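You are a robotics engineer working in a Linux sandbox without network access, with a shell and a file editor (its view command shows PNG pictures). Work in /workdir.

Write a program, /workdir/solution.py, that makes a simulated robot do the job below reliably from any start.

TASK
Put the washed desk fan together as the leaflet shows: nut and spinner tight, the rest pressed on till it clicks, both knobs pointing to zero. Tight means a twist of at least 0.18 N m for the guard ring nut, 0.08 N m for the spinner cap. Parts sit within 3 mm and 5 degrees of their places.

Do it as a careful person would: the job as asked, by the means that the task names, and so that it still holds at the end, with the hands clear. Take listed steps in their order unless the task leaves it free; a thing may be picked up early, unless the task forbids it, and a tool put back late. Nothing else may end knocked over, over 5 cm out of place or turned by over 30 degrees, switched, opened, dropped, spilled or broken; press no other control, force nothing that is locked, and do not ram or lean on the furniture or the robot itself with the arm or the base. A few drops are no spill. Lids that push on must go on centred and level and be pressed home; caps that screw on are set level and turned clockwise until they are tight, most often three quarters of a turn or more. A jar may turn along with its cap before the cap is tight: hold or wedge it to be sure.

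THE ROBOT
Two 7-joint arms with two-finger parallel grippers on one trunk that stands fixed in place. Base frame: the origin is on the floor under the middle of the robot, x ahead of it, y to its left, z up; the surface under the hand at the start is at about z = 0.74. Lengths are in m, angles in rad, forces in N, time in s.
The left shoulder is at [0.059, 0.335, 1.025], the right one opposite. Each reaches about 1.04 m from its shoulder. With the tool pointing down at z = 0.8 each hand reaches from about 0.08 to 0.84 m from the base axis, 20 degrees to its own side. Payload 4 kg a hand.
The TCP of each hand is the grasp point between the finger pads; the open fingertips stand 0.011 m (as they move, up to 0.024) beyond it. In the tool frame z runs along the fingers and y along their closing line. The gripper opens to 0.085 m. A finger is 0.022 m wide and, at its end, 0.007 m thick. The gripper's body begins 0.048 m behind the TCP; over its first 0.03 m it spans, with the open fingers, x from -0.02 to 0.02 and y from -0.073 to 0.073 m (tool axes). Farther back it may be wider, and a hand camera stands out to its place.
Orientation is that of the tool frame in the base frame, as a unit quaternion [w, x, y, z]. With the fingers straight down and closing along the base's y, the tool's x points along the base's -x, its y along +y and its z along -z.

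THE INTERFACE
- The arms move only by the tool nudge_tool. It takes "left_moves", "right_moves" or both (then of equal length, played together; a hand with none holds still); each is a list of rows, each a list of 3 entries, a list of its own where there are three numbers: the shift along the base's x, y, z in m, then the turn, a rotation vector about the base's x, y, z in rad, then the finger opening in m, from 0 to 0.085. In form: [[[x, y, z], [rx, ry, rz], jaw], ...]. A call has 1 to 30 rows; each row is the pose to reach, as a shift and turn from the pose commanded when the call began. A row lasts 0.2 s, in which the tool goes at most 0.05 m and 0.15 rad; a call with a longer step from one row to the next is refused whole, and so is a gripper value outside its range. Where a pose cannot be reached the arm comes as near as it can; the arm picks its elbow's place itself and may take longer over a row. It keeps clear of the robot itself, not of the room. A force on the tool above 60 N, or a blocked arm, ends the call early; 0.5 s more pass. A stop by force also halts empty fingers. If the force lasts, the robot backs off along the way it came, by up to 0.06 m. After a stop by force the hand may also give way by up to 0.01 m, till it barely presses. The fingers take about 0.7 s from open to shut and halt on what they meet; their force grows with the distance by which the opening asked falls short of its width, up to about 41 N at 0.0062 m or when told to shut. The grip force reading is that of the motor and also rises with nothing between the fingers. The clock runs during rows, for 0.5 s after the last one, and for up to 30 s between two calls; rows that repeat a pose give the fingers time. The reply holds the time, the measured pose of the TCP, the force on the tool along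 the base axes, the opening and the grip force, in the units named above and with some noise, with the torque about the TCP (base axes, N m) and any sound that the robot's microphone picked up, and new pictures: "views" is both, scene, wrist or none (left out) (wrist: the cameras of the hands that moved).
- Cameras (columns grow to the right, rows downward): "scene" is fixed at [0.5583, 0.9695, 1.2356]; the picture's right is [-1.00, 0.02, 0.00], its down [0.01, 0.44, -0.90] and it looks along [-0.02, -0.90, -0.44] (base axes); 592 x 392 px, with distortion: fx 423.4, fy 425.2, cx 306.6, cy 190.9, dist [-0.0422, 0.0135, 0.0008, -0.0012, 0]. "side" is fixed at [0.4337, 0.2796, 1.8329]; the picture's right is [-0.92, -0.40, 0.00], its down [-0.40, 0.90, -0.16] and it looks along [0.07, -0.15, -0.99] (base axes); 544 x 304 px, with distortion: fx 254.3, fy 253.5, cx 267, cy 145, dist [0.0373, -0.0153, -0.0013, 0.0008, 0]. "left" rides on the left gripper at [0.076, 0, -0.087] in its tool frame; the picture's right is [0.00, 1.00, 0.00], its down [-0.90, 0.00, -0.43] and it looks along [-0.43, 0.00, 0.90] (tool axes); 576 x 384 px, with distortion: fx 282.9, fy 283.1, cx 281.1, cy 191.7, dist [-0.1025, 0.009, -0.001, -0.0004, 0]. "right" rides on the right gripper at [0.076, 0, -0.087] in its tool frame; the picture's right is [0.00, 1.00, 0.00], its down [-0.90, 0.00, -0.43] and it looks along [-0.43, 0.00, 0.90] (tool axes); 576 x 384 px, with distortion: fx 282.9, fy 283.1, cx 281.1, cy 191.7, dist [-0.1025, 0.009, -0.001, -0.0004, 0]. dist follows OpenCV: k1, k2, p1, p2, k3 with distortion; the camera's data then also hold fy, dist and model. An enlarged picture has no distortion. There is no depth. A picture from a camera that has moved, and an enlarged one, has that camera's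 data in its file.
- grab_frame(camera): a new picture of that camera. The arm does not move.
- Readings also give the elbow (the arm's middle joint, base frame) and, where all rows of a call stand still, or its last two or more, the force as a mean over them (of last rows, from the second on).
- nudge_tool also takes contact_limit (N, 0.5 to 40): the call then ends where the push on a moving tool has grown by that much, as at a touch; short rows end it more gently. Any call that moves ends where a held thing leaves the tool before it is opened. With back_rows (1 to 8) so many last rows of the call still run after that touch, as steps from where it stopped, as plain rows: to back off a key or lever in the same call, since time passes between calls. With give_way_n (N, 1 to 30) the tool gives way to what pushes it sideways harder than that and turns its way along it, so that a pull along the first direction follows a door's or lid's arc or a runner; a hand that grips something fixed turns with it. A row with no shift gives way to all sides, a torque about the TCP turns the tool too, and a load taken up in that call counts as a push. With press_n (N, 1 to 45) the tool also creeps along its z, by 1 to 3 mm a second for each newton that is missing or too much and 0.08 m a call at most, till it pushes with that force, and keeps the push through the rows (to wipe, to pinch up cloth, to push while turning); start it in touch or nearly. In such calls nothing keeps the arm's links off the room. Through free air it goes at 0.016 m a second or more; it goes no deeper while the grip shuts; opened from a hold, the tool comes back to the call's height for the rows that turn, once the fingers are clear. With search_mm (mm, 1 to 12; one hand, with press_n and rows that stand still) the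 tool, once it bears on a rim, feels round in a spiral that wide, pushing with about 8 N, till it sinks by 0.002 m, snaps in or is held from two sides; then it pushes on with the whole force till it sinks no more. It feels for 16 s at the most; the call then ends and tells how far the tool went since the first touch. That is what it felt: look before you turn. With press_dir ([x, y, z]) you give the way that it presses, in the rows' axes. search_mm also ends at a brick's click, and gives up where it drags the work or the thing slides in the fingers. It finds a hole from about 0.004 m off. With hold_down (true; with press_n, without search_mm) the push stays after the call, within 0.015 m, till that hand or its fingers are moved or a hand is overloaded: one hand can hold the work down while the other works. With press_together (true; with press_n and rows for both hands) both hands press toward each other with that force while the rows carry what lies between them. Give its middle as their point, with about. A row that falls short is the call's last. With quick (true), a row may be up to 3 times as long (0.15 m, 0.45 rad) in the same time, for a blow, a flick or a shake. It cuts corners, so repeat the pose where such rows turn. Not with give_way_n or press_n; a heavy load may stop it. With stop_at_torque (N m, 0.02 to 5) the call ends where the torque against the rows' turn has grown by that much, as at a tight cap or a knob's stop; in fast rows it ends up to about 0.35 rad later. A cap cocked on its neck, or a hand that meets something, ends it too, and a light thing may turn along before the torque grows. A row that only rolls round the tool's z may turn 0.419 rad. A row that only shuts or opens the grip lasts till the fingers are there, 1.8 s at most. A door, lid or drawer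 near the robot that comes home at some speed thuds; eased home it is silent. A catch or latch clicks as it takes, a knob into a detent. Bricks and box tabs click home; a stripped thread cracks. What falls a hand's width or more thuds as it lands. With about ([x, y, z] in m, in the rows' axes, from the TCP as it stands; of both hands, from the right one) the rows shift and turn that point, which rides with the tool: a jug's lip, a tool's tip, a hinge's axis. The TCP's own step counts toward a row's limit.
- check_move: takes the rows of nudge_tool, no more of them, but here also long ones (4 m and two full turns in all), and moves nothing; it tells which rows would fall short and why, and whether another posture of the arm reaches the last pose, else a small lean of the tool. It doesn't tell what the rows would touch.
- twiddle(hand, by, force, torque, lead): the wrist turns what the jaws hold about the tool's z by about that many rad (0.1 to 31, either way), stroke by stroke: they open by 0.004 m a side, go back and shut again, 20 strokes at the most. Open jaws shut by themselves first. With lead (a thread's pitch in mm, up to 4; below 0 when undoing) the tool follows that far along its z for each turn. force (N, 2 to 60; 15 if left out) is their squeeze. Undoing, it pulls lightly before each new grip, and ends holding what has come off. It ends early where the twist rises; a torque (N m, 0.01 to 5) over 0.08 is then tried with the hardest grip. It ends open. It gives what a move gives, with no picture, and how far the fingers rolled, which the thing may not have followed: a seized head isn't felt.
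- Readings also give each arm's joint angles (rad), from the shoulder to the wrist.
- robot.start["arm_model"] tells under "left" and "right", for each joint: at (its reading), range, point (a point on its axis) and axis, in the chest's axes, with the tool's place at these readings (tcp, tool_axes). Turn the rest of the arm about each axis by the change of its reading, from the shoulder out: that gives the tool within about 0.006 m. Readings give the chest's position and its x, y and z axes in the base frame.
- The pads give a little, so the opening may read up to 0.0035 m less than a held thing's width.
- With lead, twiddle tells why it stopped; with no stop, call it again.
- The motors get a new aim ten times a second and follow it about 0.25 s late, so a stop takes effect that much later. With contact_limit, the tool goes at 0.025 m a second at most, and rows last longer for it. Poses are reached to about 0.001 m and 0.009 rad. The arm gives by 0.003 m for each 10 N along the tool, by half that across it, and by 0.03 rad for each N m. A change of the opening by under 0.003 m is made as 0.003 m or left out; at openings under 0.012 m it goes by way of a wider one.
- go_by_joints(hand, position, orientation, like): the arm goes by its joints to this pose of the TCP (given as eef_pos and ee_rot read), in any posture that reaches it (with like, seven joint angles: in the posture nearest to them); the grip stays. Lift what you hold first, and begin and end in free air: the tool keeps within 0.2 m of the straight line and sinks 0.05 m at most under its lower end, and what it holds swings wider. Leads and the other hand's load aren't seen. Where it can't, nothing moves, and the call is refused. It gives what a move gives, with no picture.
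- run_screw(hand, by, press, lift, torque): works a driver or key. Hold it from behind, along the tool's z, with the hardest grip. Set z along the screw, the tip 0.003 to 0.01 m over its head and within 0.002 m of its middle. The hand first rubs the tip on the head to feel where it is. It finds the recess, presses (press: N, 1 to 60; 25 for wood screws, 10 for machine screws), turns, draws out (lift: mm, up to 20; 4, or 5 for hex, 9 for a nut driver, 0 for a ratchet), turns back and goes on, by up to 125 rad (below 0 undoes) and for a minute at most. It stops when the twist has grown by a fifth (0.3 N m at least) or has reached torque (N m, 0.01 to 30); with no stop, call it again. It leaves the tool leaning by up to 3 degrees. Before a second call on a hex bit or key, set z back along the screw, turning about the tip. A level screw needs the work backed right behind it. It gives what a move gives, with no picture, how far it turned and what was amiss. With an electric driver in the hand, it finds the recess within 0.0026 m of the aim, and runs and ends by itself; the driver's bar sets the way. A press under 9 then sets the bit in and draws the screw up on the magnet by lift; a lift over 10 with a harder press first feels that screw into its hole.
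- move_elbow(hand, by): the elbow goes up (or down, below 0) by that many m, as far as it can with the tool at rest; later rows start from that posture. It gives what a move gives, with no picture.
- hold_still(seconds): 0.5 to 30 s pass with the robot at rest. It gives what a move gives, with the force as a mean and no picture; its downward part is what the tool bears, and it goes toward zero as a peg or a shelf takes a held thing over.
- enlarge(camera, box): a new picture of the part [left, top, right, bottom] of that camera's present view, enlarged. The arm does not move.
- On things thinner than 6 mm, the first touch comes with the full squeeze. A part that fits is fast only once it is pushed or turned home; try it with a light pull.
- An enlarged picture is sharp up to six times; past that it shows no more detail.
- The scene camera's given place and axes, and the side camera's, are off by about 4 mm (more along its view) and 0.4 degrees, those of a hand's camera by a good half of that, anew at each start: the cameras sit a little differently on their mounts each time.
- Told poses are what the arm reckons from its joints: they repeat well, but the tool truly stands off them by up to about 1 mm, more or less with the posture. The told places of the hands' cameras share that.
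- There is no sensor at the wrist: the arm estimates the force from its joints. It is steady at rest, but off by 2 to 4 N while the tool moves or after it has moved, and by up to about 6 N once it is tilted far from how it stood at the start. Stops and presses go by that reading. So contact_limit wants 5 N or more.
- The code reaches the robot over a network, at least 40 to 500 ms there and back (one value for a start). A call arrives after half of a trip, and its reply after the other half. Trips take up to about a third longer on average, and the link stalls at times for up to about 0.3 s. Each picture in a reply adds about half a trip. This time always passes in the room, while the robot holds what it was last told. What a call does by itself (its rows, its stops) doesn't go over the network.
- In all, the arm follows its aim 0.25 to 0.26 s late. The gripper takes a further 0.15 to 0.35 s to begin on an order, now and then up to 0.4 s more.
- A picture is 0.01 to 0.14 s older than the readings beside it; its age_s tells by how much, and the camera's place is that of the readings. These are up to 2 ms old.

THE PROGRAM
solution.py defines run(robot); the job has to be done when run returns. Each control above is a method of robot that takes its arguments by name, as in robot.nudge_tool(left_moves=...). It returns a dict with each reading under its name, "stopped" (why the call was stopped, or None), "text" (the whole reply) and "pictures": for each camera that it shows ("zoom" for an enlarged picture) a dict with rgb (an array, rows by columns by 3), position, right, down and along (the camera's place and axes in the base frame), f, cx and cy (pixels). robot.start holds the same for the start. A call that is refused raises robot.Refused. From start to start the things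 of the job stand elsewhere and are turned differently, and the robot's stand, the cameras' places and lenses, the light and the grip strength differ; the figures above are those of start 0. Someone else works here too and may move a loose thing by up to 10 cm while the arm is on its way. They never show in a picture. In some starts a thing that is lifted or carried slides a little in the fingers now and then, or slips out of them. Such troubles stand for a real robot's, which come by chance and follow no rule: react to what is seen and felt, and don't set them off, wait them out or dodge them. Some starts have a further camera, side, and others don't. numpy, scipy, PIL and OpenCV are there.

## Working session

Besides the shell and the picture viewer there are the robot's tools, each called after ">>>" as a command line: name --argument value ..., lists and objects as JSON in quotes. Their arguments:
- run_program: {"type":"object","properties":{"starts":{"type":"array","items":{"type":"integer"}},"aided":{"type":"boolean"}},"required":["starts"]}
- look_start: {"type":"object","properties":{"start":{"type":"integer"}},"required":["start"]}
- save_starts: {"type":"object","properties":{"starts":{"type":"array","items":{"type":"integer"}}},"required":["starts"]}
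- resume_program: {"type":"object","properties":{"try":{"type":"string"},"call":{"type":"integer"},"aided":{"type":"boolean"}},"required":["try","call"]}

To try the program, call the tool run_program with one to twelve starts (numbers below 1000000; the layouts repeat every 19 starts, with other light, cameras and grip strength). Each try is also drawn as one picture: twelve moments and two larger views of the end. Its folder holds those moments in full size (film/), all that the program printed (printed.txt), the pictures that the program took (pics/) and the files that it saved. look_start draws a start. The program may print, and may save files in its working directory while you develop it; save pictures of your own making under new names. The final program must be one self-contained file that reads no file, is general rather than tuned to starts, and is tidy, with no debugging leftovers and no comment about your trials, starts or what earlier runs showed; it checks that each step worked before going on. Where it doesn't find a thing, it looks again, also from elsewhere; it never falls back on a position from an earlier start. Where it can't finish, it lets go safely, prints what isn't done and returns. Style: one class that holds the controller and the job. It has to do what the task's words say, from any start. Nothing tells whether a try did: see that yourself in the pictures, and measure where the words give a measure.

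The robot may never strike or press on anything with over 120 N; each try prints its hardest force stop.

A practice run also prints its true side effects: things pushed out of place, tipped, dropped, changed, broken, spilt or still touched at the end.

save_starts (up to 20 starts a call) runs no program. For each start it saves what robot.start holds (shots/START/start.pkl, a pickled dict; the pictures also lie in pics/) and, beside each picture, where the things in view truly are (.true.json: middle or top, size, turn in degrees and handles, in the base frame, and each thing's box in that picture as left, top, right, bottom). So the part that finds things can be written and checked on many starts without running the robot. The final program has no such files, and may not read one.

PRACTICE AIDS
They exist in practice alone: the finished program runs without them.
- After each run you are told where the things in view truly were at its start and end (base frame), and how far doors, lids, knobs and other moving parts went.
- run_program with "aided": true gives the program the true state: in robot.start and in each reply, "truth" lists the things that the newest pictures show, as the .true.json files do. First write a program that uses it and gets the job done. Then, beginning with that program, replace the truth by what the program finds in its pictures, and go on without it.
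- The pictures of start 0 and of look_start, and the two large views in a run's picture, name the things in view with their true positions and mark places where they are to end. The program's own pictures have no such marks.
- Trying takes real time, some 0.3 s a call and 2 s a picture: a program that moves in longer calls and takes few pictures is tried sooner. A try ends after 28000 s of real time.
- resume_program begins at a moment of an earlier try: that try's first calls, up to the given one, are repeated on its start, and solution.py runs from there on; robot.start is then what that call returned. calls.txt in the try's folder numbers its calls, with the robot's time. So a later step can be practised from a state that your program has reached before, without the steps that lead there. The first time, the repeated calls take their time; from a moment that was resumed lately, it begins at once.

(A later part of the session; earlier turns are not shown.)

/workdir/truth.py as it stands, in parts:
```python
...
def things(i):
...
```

```bash
cd /workdir && ls && cat base.py && cat exp1.py && cat vis0.py && cat truth.py mont.py
```

```text
base.py
exp1.py
mont.py
pics
runs
shots
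show.py
solution.py
start0
truth.py
vis0.py
import numpy as np, time
from scipy.spatial.transform import Rotation as Rot
from PIL import Image
np.set_printoptions(precision=4,suppress=True,linewidth=200)
def q2R(q): return Rot.from_quat([q[1],q[2],q[3],q[0]]).as_matrix()
def R2q(R):
    q=Rot.from_matrix(R).as_quat(); return [float(q[3]),float(q[0]),float(q[1]),float(q[2])]
DOWN=np.diag([-1.,1,-1])
def Rz(a): return Rot.from_rotvec([0,0,a]).as_matrix()
def Ry(a): return Rot.from_rotvec([0,a,0]).as_matrix()
def Rx(a): return Rot.from_rotvec([a,0,0]).as_matrix()
def ori(yaw,tilt=0): return Rz(yaw)@Ry(-tilt)@DOWN
class X:
    def __init__(s,robot):
        s.r=robot; s.T={}
        if 'left_eef_pos' not in robot.start or 'scene' not in robot.start.get('pictures',{}):
            st=robot.hold_still(seconds=.5); g=robot.grab_frame(camera='scene'); st['pictures']=g['pictures']; st['truth']=g.get('truth'); robot.start=st
        s.last=robot.start; s.note(robot.start)
        s.jaw={h:min(.085,robot.start[h+'_finger_gap']) for h in('left','right')}
        s.yaw={}
        for h in ('left','right'):
            R=s.R(h); a=np.arctan2(-R[1,0],-R[0,0]); s.yaw[h]=a
            q7=robot.start[h+'_joint angles'][6]; want=(np.pi-q7-.3) if h=='left' else (q7-np.pi+.3)
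            s.yaw[h]=a+2*np.pi*np.round((want-a)/2/np.pi)
    def note(s,r):
        if 'left_eef_pos' in r: s.last=r
        for l in r['text'].split('\n'):
            if 'heard' in l: print('   ***',l)
        tr=r.get('truth')
        if tr:
            for t in (tr['things'] if isinstance(tr,dict) else tr): s.T[t['name']]=t
        return r
    def p(s,h): return np.array(s.last[h+'_eef_pos'])
    def R(s,h): return q2R(s.last[h+'_ee_rot'])
    def brief(s,h,tag=''):
        r=s.last
        ex=[l for l in r['text'].split('\n') if not l.startswith(('left_','right_','chest','time_s','left joints','right joints','truth'))]
        print(tag,'t',r['time_s'],'p',s.p(h),'F',r[h+'_force'],'T',r[h+'_wrist_torque'],'gap',r[h+'_finger_gap'],'g',r[h+'_grasp_force'],'q7',r[h+'_joint angles'][6],'stop',r['stopped'],[e[:300] for e in ex])
    def move(s,h,p=None,yaw=None,tilt=0,jaw=None,step=.045,**kw):
        p0=s.p(h); R0=s.R(h); p=p0 if p is None else np.array(p,float)
        y0=s.yaw[h]; yaw=y0 if yaw is None else yaw
        if jaw is not None: s.jaw[h]=jaw
        rv=Rot.from_matrix(Rz(-yaw)@ori(yaw,tilt)@(Rz(-y0)@R0).T).as_rotvec()
        d=p-p0
        n=int(max(1,np.ceil(np.linalg.norm(d)/step),np.ceil((np.linalg.norm(rv)+abs(yaw-y0))/.14)))
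        P=[p0+d*k/n for k in range(n+1)]
        Rs=[Rz(y0+(yaw-y0)*k/n)@Rot.from_rotvec(rv*k/n).as_matrix()@Rz(-y0)@R0 for k in range(n+1)]
        for a in range(0,n,20):
            rows=[[list(P[k]-P[a]),list(Rot.from_matrix(Rs[k]@Rs[a].T).as_rotvec()),s.jaw[h]] for k in range(a+1,min(n,a+20)+1)]
            s.note(s.r.nudge_tool(**{h+'_moves':rows},**kw))
            if s.last['stopped']: s.brief(h,'STOP'); break
        s.yaw[h]=yaw
        e=np.linalg.norm(s.p(h)-p)
        if e>.012 and not s.last['stopped']: s.brief(h,'SHORT %.4f'%e)
        return s.last
    def rows(s,h,rows,**kw):
        s.jaw[h]=rows[-1][2]
        return s.note(s.r.nudge_tool(**{h+'_moves':rows},**kw))
    def grip(s,h,jaw): return s.rows(h,[[[0,0,0],[0,0,0],jaw]])
    def still(s,h,n,**kw): return s.rows(h,[[[0,0,0],[0,0,0],s.jaw[h]]]*n,**kw)
    def zoom(s,cam,box,name=None):
        r=s.note(s.r.enlarge(camera=cam,box=box)); pic=r['pictures']['zoom']
        if name: Image.fromarray(pic['rgb']).save(name+'.png'); print(name,{k:v for k,v in pic.items() if k!='rgb'})
        return pic
    def grab(s,cam,name=None):
        r=s.note(s.r.grab_frame(camera=cam)); pic=r['pictures'][cam]
        if name: Image.fromarray(pic['rgb']).save(name+'.png')
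        return pic
    def campose(s,target,dist,R):
        along=R@np.array([-.4305,0,.9026]); c=np.array(target)-along*dist
        return c-R@np.array([.076,0,-.087])
    def cam(s,h):
        if h in('scene','side'): return s.r0['pictures'][h]
        R=s.R(h); return dict(position=s.p(h)+R@[.076,0,-.087],right=R@[0,1,0],down=R@[-.9026,0,-.4305],along=R@[-.4305,0,.9026],f=282.9,cx=281.1,cy=191.7,dist=[-.1025,.009,-.001,-.0004,0])
    def proj(s,pic,P):
        d=np.array(P)-pic['position']; z=d@pic['along']; u=d@pic['right']/z; v=d@pic['down']/z
        if 'dist' in pic:
            k1,k2,p1,p2,k3=pic['dist']; r2=u*u+v*v; k=1+k1*r2+k2*r2*r2
            u,v=u*k+2*p1*u*v+p2*(r2+2*u*u),v*k+p1*(r2+2*v*v)+2*p2*u*v
        return np.array([pic['cx']+pic['f']*u,pic['cy']+pic.get('fy',pic['f'])*v]),z
    def zoomat(s,cam,P,size,name=None,pic=None):
        pic=pic or s.cam(cam)
        uv,z=s.proj(pic,P); hh=min(190,max(32,size/z*pic['f']/2)); w=hh*1.5
        u=np.clip(uv[0],w+1,575-w); v=np.clip(uv[1],hh+1,383-hh)
        return s.zoom(cam,[int(u-w),int(v-hh),int(u+w),int(v+hh)],name)
def tipout(gap): return np.interp(gap,[0,.03,.05,.07,.085],[.024,.0225,.020,.0157,.011])
def tipout(gap):
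    a=np.arcsin(np.sin(np.radians(-5.4))+gap/2/.05715); return .011+.05715*(np.cos(a)-np.cos(np.radians(40.6)))
SH={'left':np.array([.06,.33]),'right':np.array([.06,-.33])}
def wrapyaw(h,xy,yaw):
    d=np.array(xy[:2])-SH[h]; hd=np.arctan2(d[1],d[0])
    mid=hd+np.pi-.2 if h=='left' else hd-np.pi+.2
    return yaw+2*np.pi*np.round((mid-yaw)/2/np.pi)
class Y(X):
    def truth(s,n):
        t=s.T[n]; return np.array(t['centre']),np.radians(t['yaw']),t
    def refresh(s,*names):
        s.grab('side'); s.grab('scene')
        for n in names: print('   TRUE',n,{k:v for k,v in s.T[n].items() if k not in('name','size','box')})
    def local(s,v):
        c,a,_=s.truth('desk fan base'); return c[:2]+Rz(a)[:2,:2]@v
    def fine(s,h,p,yaw):
        s.move(h,p,yaw)
        if np.linalg.norm(s.p(h)-p)>.0003: s.move(h,p,yaw)
    def pick(s,h,xy,ztip,yaw,w,op):
        z=ztip+tipout(w)
        s.move(h,[*s.p(h)[:2],1.0],s.yaw[h]); s.move(h,[*xy,.98],yaw,jaw=op); s.fine(h,[*xy,z+.03],yaw)
        s.move(h,[*xy,z],yaw,contact_limit=8); s.grip(h,0); s.brief(h,'gripped')
        s.move(h,[*xy,z+.03],yaw,step=.02); s.move(h,[*xy,1.0],yaw); s.brief(h,'lifted')
        return z
    def probe(s,h,n,dz,fmax):
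        for k in range(n):
            r=s.rows(h,[[[0,0,-dz],[0,0,0],s.jaw[h]]]*4); s.brief(h,' probe')
            if r[h+'_force'][2]>fmax: break
    def release(s,h,op):
        s.grip(h,op); s.brief(h,'released'); s.move(h,[*s.p(h)[:2],1.0],s.yaw[h])
def run(robot):
    x=Y(robot); h='right'; n='spinner cap'
    def rel():
        x.grab('scene'); return 'part',x.T[n]['yaw'],x.T[n]['foot_top_z'],'base',x.T['desk fan base']['yaw'],'rotor',x.T['fan rotor']['yaw']
    print(rel())
    r=x.note(robot.twiddle(hand=h,by=-1.5,force=40,lead=-1.0)); x.brief(h,'undo'); print(rel())
    for tq in (.04,.06,.08,.1,.12,.14,.17,.2,.25,.3,.35,.45):
        r=x.note(robot.twiddle(hand=h,by=1.6,force=15,torque=tq,lead=1.0)); print('tq',tq,r['fingers rolled'],r['stopped'],rel())
    x.jaw[h]=.042
    x.grip(h,0)
    for k in range(8):
        r=x.rows(h,[[[0,0,0],[0,0,-.05*(k+1)],0] for k in range(5)],press_n=12); print(r[h+'_wrist_torque'],x.p(h),r[h+'_joint angles'][6],rel())
import numpy as np, cv2
def proj(pic,P):
    d=np.asarray(P,float)-pic['position']; z=d@pic['along']; u=d@pic['right']/z; v=d@pic['down']/z
    if 'dist' in pic:
        k1,k2,p1,p2,k3=pic['dist']; r2=u*u+v*v; k=1+k1*r2+k2*r2*r2
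        u,v=u*k+2*p1*u*v+p2*(r2+2*u*u),v*k+p1*(r2+2*v*v)+2*p2*u*v
    return np.stack([pic['cx']+pic['f']*u,pic['cy']+pic.get('fy',pic['f'])*v],-1)
def ortho(pic,c,z,half,res,yaw=0):
    g=np.arange(-half,half+res/2,res); A,B=np.meshgrid(g,g,indexing='ij')
    X=c[0]+A*np.cos(yaw)-B*np.sin(yaw); Y=c[1]+A*np.sin(yaw)+B*np.cos(yaw)
    uv=proj(pic,np.stack([X,Y,np.full_like(X,z)],-1)).astype(np.float32)
    return cv2.remap(pic['rgb'],uv[...,0],uv[...,1],cv2.INTER_LINEAR),g
def loadpic(f):
    import json
    from PIL import Image
    p={k:(np.array(v) if isinstance(v,list) else v) for k,v in json.load(open(f[:-4]+'.json')).items()}
    p['rgb']=np.array(Image.open(f).convert('RGB')); return p
import json,glob,numpy as np
def things(i):
    th={}
    for f in glob.glob(f'/workdir/shots/{i}/pics/*.true.json'):
        for t in json.load(open(f))['things']:
            k=t['name']
            if k=='fan drying tray': k+='L' if t['centre'][1]>0.1 else 'R'
            th[k]=t
    return th
import sys
from PIL import Image, ImageDraw
def mont(files,out,cols=2,scale=1.0):
    ims=[Image.open(f).convert('RGB') for f in files]
    ims=[i.resize((int(i.width*scale),int(i.height*scale)),Image.LANCZOS) for i in ims]
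    w=max(i.width for i in ims);h=max(i.height for i in ims)
    rows=(len(ims)+cols-1)//cols
    M=Image.new('RGB',(w*cols,h*rows))
    for k,i in enumerate(ims):
        M.paste(i,((k%cols)*w,(k//cols)*h))
        ImageDraw.Draw(M).text(((k%cols)*w+3,(k//cols)*h+3),'/'.join(files[k].split('/')[-3:])[-40:],fill=(255,0,255))
    M.save(out)
if __name__=='__main__':
    mont(sys.argv[4:],sys.argv[1],int(sys.argv[2]),float(sys.argv[3]))
```

View /workdir/start0/pics/000_scene.png

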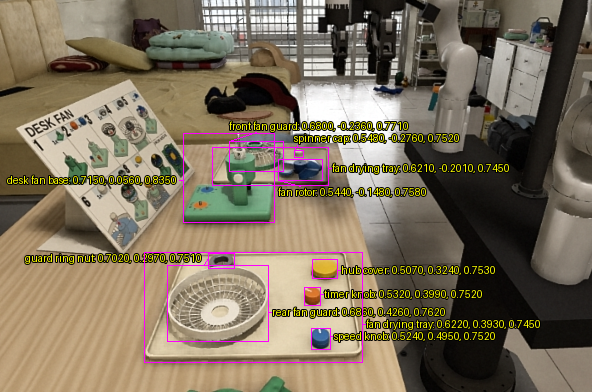

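```bash
cd /workdir && python3 -c "
from truth import *
import pickle
np.set_printoptions(precision=3,suppress=True,linewidth=220)
for i in range(19):
    t=things(i); st=pickle.load(open(f'shots/{i}/start.pkl','rb'))
    print(i,'cams',list(st['pictures']),'scene',np.array(st['pictures']['scene']['position']),'L',st['left_eef_pos'],'R',st['right_eef_pos'])
    print('   ',' '.join(f\"{k.replace('fan ','').replace('desk ','')[:9]}({v['centre'][0]:.2f},{v['centre'][1]:.2f},{v.get('yaw',0):.0f})\" for k,v in sorted(t.items())))
"; ls runs runs/*/pics | head -150
```

```text
0 cams ['scene', 'right', 'left', 'side'] scene [0.558 0.97  1.236] L [0.4094, 0.2094, 1.0891] R [0.4446, -0.1163, 1.0402]
    base(0.71,0.06,89) drying tr(0.62,0.39,-91) drying tr(0.62,-0.20,-94) rotor(0.54,-0.15,-164) front gua(0.68,-0.24,-94) guard rin(0.70,0.30,-143) hub cover(0.51,0.32,-91) rear guar(0.69,0.43,179) speed kno(0.52,0.49,-175) spinner c(0.55,-0.28,-27) timer kno(0.53,0.40,-126)
1 cams ['scene', 'right', 'left', 'side'] scene [0.025 0.89  1.304] L [0.5525, 0.3988, 1.022] R [0.3753, -0.0244, 1.0793]
    base(0.54,0.16,-168) leaflet(0.87,0.24,-91) drying tr(0.52,0.43,-90) drying tr(0.53,-0.13,-86) rotor(0.44,-0.09,-156) front gua(0.59,-0.16,-86) green tod(0.55,0.72,0) guard rin(0.55,0.33,-89) hub cover(0.39,0.52,94) rear guar(0.58,0.46,180) speed kno(0.47,0.54,-16) spinner c(0.42,-0.23,51) timer kno(0.42,0.36,-171)
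2 cams ['scene', 'right', 'left', 'side'] scene [0.208 0.987 1.095] L [0.4443, 0.3131, 1.0377] R [0.434, -0.1512, 1.0964]
    base(0.72,0.14,-111) drying tr(0.67,0.43,-88) drying tr(0.66,-0.17,-90) rotor(0.58,-0.12,-160) front gua(0.72,-0.20,-90) guard rin(0.75,0.33,-60) hub cover(0.54,0.32,97) rear guar(0.73,0.47,-178) speed kno(0.61,0.50,-80) spinner c(0.55,-0.27,116) timer kno(0.61,0.35,-11)
3 cams ['scene', 'right', 'left', 'side'] scene [0.055 0.708 1.234] L [0.4325, 0.156, 1.0662] R [0.4842, -0.2473, 1.043]
    base(0.67,0.01,103) drying tr(0.62,0.26,-91) drying tr(0.62,-0.30,-100) rotor(0.55,-0.24,-170) front gua(0.67,-0.34,-100) guard rin(0.58,0.19,-91) hub cover(0.51,0.19,-91) rear guar(0.69,0.29,179) speed kno(0.49,0.25,87) spinner c(0.53,-0.39,139) timer kno(0.69,0.16,155)
4 cams ['scene', 'right', 'left', 'side'] scene [ 0.472 -1.207  1.333] L [0.4111, 0.2045, 1.0861] R [0.4312, -0.1598, 1.0736]
    base(0.60,0.08,-89) drying tr(0.57,0.39,-88) drying tr(0.58,-0.20,-92) rotor(0.50,-0.15,-162) front gua(0.64,-0.24,-92) guard rin(0.53,0.31,-88) hub cover(0.51,0.48,105) rear guar(0.63,0.42,-178) speed kno(0.44,0.37,-2) spinner c(0.47,-0.31,-108) timer kno(0.55,0.21,87)
5 cams ['scene', 'right', 'left', 'side'] scene [0.264 0.905 1.111] L [0.5316, 0.1157, 1.0175] R [0.4902, -0.2349, 1.0652]
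    base(0.59,-0.04,-84) leaflet(0.91,0.01,-83) drying tr(0.57,0.28,-90) drying tr(0.58,-0.28,-90) rotor(0.50,-0.23,-160) front gua(0.64,-0.31,-90) guard rin(0.55,0.19,-137) hub cover(0.46,0.21,-90) rear guar(0.64,0.31,180) speed kno(0.50,0.38,-111) spinner c(0.44,-0.39,-174) timer kno(0.67,0.09,91)
6 cams ['scene', 'right', 'left', 'side'] scene [ 0.182 -0.679  1.18 ] L [0.5168, 0.3557, 1.0078] R [0.4463, -0.1104, 1.1125]
    base(0.59,0.15,100) leaflet(0.86,0.23,-79) drying tr(0.53,0.42,-89) drying tr(0.52,-0.14,-88) rotor(0.43,-0.10,-158) front gua(0.58,-0.17,-88) green tod(0.55,0.72,0) guard rin(0.48,0.34,-89) hub cover(0.40,0.34,-100) rear guar(0.59,0.45,-179) speed kno(0.41,0.52,-163) spinner c(0.65,-0.03,-89) timer kno(0.57,0.31,169)
7 cams ['scene', 'right', 'left', 'side'] scene [-0.044 -1.108  1.278] L [0.4403, 0.1305, 1.0693] R [0.4041, -0.2206, 1.1047]
    base(0.65,-0.00,39) drying tr(0.57,0.29,-89) drying tr(0.58,-0.30,-86) rotor(0.49,-0.26,-156) front gua(0.64,-0.32,-86) guard rin(0.53,0.22,-89) hub cover(0.44,0.29,94) rear guar(0.64,0.35,177) speed kno(0.48,0.40,-151) spinner c(0.47,-0.37,-86) timer kno(0.60,0.21,152)
8 cams ['scene', 'right', 'left', 'side'] scene [0.335 0.918 1.208] L [0.4004, 0.2256, 1.1065] R [0.5132, -0.1795, 1.029]
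    base(0.54,0.03,-94) drying tr(0.52,0.33,-90) drying tr(0.53,-0.23,-93) rotor(0.46,-0.18,-163) front gua(0.59,-0.27,-93) guard rin(0.59,0.24,11) hub cover(0.41,0.23,87) rear guar(0.56,0.39,91) speed kno(0.41,0.41,47) spinner c(0.42,-0.30,-93) timer kno(0.51,0.28,-85)
9 cams ['scene', 'right', 'left', 'side'] scene [0.319 0.783 1.308] L [0.3732, 0.0411, 1.0379] R [0.4743, -0.4042, 1.0454]
    base(0.52,-0.08,-73) drying tr(0.47,0.24,-92) drying tr(0.47,-0.34,-91) rotor(0.40,-0.29,-161) front gua(0.54,-0.38,-91) guard rin(0.47,0.07,50) hub cover(0.35,0.14,-178) rear guar(0.54,0.27,178) speed kno(0.39,0.31,-67) spinner c(0.36,-0.45,-58) timer kno(0.56,0.15,91)
10 cams ['scene', 'right', 'left', 'side'] scene [ 0.163 -0.758  1.201] L [0.4912, 0.2323, 1.0672] R [0.5016, -0.2091, 1.052]
    base(0.60,0.03,91) drying tr(0.57,0.34,-92) drying tr(0.57,-0.26,-94) rotor(0.49,-0.21,-164) front gua(0.63,-0.29,-94) guard rin(0.53,0.17,178) hub cover(0.45,0.31,-9) rear guar(0.63,0.37,178) speed kno(0.52,0.42,-67) spinner c(0.49,-0.35,-145) timer kno(0.51,0.25,73)
11 cams ['scene', 'right', 'left', 'side'] scene [ 0.185 -0.932  1.204] L [0.4537, 0.0712, 1.0564] R [0.44, -0.3197, 1.0424]
    base(0.59,-0.02,-90) drying tr(0.53,0.22,-96) drying tr(0.54,-0.34,-112) rotor(0.48,-0.27,178) front gua(0.58,-0.39,-112) guard rin(0.60,0.11,-26) hub cover(0.39,0.13,-17) rear guar(0.59,0.25,174) speed kno(0.39,0.25,101) spinner c(0.43,-0.40,155) timer kno(0.51,0.13,139)
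12 cams ['scene', 'right', 'left', 'side'] scene [ 0.12  -0.747  1.31 ] L [0.4926, 0.2308, 1.0547] R [0.4252, -0.1746, 1.061]
    base(0.58,0.07,-108) drying tr(0.52,0.33,-90) drying tr(0.52,-0.21,-100) rotor(0.45,-0.15,-170) front gua(0.57,-0.25,-100) guard rin(0.64,0.23,-87) hub cover(0.39,0.31,144) rear guar(0.58,0.36,-180) speed kno(0.42,0.22,-104) spinner c(0.40,-0.26,-100) timer kno(0.47,0.25,147)
13 cams ['scene', 'right', 'left', 'side'] scene [ 0.389 -0.962  1.169] L [0.5125, 0.1805, 1.0305] R [0.4955, -0.2223, 1.0367]
    base(0.66,-0.02,-90) drying tr(0.62,0.28,-90) drying tr(0.62,-0.30,-81) rotor(0.54,-0.26,-151) front gua(0.69,-0.32,-81) guard rin(0.62,0.12,95) hub cover(0.51,0.21,-90) rear guar(0.68,0.33,-33) speed kno(0.51,0.37,-114) spinner c(0.51,-0.41,156) timer kno(0.58,0.18,-111)
14 cams ['scene', 'right', 'left', 'side'] scene [-0.081 -0.935  1.341] L [0.4636, 0.2834, 1.0915] R [0.4403, -0.1315, 1.0746]
    base(0.66,0.07,87) drying tr(0.62,0.39,-92) drying tr(0.62,-0.19,-100) rotor(0.55,-0.13,-170) front gua(0.68,-0.23,-100) guard rin(0.55,0.36,95) hub cover(0.49,0.29,9) rear guar(0.69,0.42,178) speed kno(0.51,0.47,128) spinner c(0.53,-0.27,-178) timer kno(0.56,0.22,95)
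15 cams ['scene', 'right', 'left', 'side'] scene [0.134 0.854 1.103] L [0.5136, 0.2703, 1.0206] R [0.4444, -0.1182, 1.0511]
    base(0.71,0.10,170) drying tr(0.63,0.36,-90) drying tr(0.63,-0.17,-93) rotor(0.55,-0.12,-163) front gua(0.69,-0.21,-93) guard rin(0.53,0.36,26) hub cover(0.51,0.29,-90) rear guar(0.69,0.39,-180) speed kno(0.56,0.46,-102) spinner c(0.52,-0.24,-93) timer kno(0.65,0.25,154)
16 cams ['scene', 'right', 'left', 'side'] scene [0.255 0.989 1.232] L [0.5002, 0.4496, 1.0427] R [0.4547, -0.0685, 1.049]
    base(0.54,0.13,91) leaflet(0.83,0.24,-109) drying tr(0.47,0.43,-86) drying tr(0.46,-0.15,-86) rotor(0.38,-0.11,-156) front gua(0.53,-0.18,-86) green tod(0.50,0.72,0) guard rin(0.49,0.26,-109) hub cover(0.36,0.38,88) rear guar(0.53,0.47,-176) speed kno(0.34,0.47,-164) spinner c(0.52,-0.07,-35) timer kno(0.51,0.34,135)
17 cams ['scene', 'right', 'left', 'side'] scene [0.139 0.807 1.204] L [0.4382, 0.1381, 1.1118] R [0.4857, -0.2427, 1.0461]
    base(0.61,-0.02,-88) drying tr(0.57,0.30,-92) drying tr(0.57,-0.31,-96) rotor(0.50,-0.26,-166) front gua(0.63,-0.35,-96) guard rin(0.57,0.20,-89) hub cover(0.45,0.32,-98) rear guar(0.64,0.33,178) speed kno(0.46,0.38,-166) spinner c(0.45,-0.41,-20) timer kno(0.63,0.12,-166)
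18 cams ['scene', 'right', 'left', 'side'] scene [ 0.228 -0.745  1.251] L [0.4023, 0.2224, 1.1043] R [0.4349, -0.1498, 1.1016]
    base(0.70,0.13,-105) drying tr(0.64,-0.18,-102) rotor(0.57,-0.12,-172) front gua(0.69,-0.23,-102) guard rin(0.54,0.40,-98) hub cover(0.51,0.31,-90) rear guar(0.69,0.38,150) speed kno(0.53,0.46,-65) spinner c(0.49,-0.25,88) timer kno(0.54,0.22,170)
runs:
002_start0
003_start0
004_start4
005_start2
006_start8
007_start8
008_start8
009_start8
010_start8
011_start8

runs/002_start0/pics:
000_left.json
000_left.png
000_right.json
000_right.png
000_scene.json
000_scene.png
000_side.json
000_side.png
001_zoom.json
001_zoom.png
002_zoom.json
002_zoom.png
004_left.json
004_left.png
005_zoom.json
005_zoom.png
006_zoom.json
006_zoom.png
007_zoom.json
007_zoom.png
008_zoom.json
008_zoom.png

runs/003_start0/pics:
000_left.json
000_left.png
000_right.json
000_right.png
000_scene.json
000_scene.png
000_side.json
000_side.png
002_left.json
002_left.png
003_zoom.json
003_zoom.png
004_zoom.json
004_zoom.png
005_zoom.json
005_zoom.png
006_zoom.json
006_zoom.png
007_zoom.json
007_zoom.png
008_zoom.json
008_zoom.png
012_left.json
012_left.png
013_zoom.json
013_zoom.png
014_zoom.json
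014_zoom.png
016_left.json
016_left.png
017_zoom.json
017_zoom.png
018_zoom.json
018_zoom.png
019_zoom.json
019_zoom.png
023_left.json
023_left.png
024_zoom.json
024_zoom.png
025_zoom.json
025_zoom.png
028_left.json
028_left.png
029_zoom.json
029_zoom.png
030_zoom.json
030_zoom.png
032_left.json
032_left.png
033_zoom.json
033_zoom.png
035_left.json
035_left.png
036_zoom.json
036_zoom.png
039_left.json
039_left.png
040_zoom.json
040_zoom.png
042_left.json
042_left.png
043_zoom.json
043_zoom.png
045_left.json
045_left.png
046_zoom.json
046_zoom.png
049_left.json
049_left.png
050_zoom.json
050_zoom.png
052_left.json
052_left.png
053_zoom.json
053_zoom.png
056_left.json
056_left.png
057_zoom.json
057_zoom.png
059_right.json
059_right.png
060_zoom.json
060_zoom.png
061_zoom.json
061_zoom.png
063_right.json
063_right.png
064_zoom.json
064_zoom.png
065_zoom.json
065_zoom.png
068_right.json
068_right.png
069_zoom.json
069_zoom.png
071_right.json
071_right.png
072_zoom.json
072_zoom.png
074_right.json
074_right.png
075_zoom.json
075_zoom.png
076_zoom.json
076_zoom.png
079_right.json
079_right.png
080_zoom.json
080_zoom.png
081_zoom.json
081_zoom.png
```

```bash
cd /workdir && python3 mont.py /tmp/m.png 3 0.85 runs/003_start0/pics/{002_left,003_zoom,004_zoom,005_zoom,006_zoom,007_zoom,008_zoom,012_left,013_zoom,014_zoom,016_left,017_zoom}.png; python3 -c "
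import json
print(open('runs/003_start0/pics/003_zoom.json').read()); print(open('runs/003_start0/pics/002_left.json').read())"
```

```text
{"position": [0.6596, 0.035, 1.1238], "right": [0.0002, 1.0, 0.0001], "down": [0.6249, -0.0002, 0.7807], "along": [0.7807, -0.0, -0.6249], "f": 1065.3, "cx": -56.3, "cy": 16.5, "age_s": 0.122}
{"position": [0.6595, 0.0347, 1.1239], "right": [0.0004, 1.0, 0.0005], "down": [0.6259, -0.0006, 0.7799], "along": [0.7799, -0.0, -0.6259], "f": 282.9, "cx": 281.1, "cy": 191.7, "fy": 283.1, "dist": [-0.1025, 0.009, -0.001, -0.0004, 0], "model": "radial", "age_s": 0.122}
```

View /tmp/m.png

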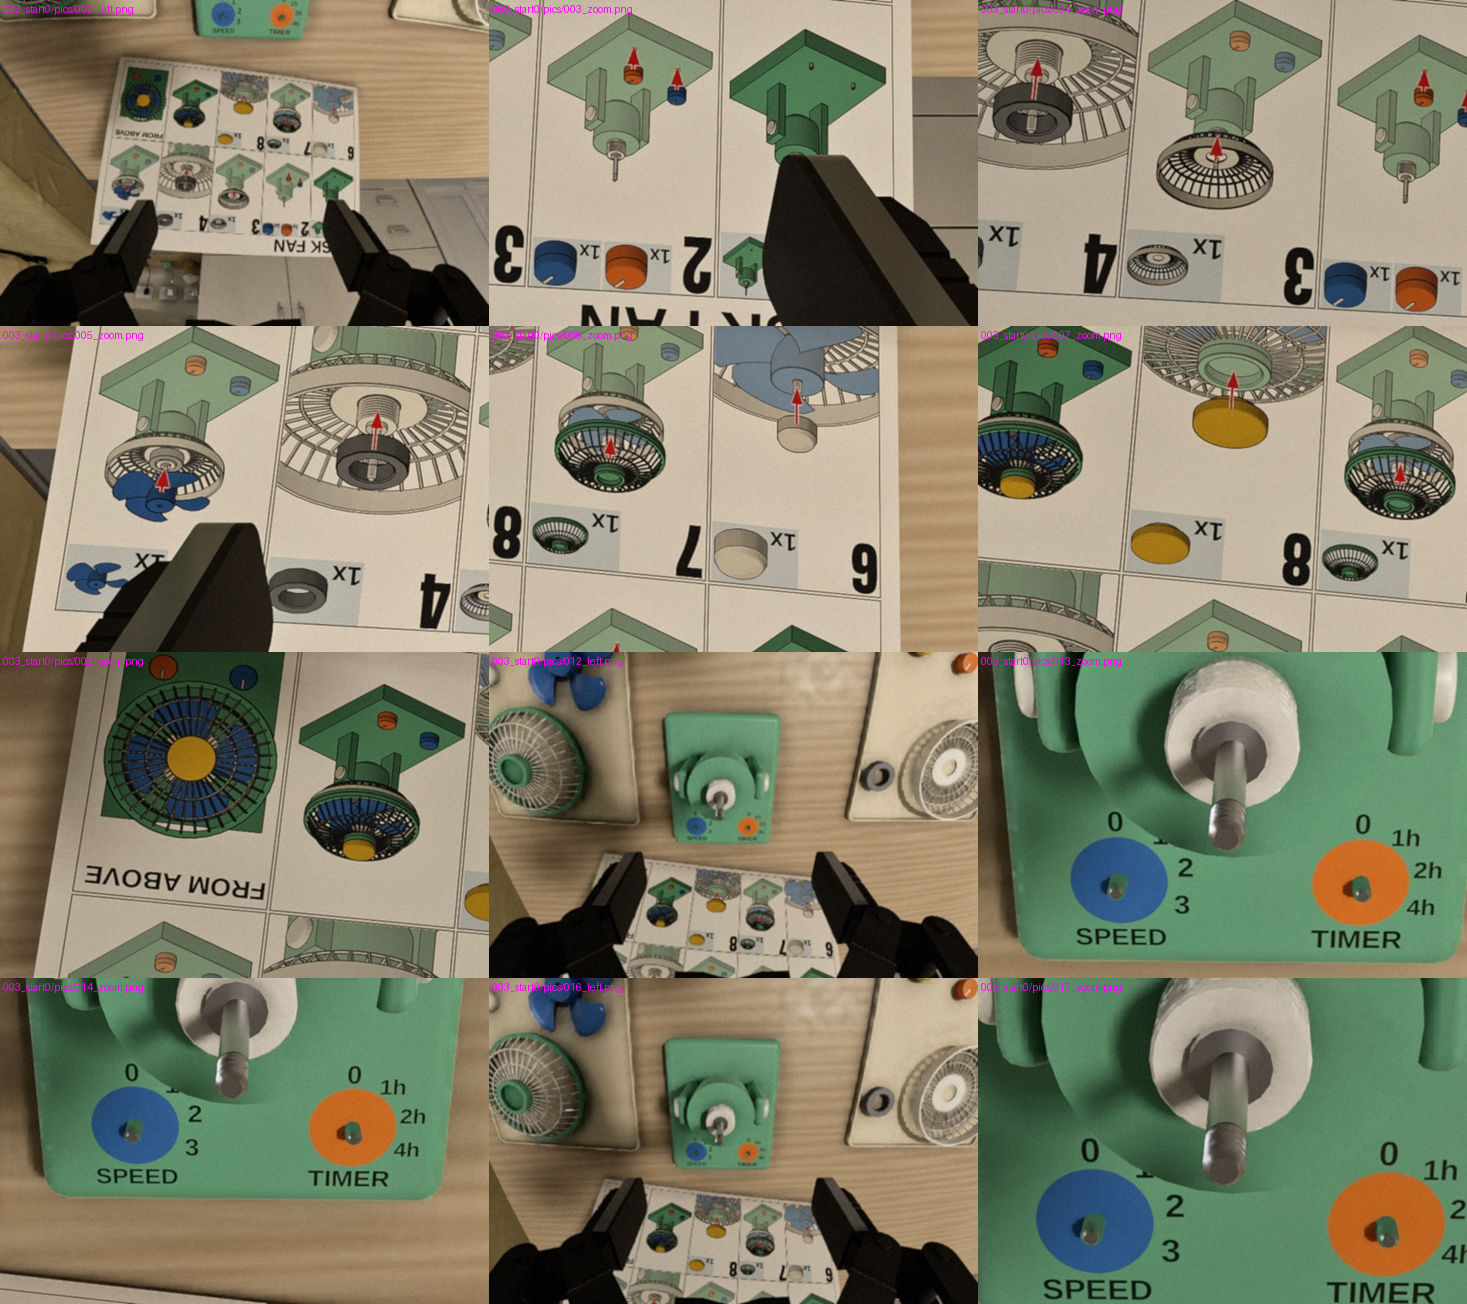

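```bash
cd /workdir && python3 mont.py /tmp/m.png 4 0.75 $(ls runs/003_start0/pics/*.png | sed -n 19,42p); python3 mont.py /tmp/m2.png 4 0.75 $(ls runs/003_start0/pics/*.png | sed -n 43,70p)
```

```text
(no output)
```

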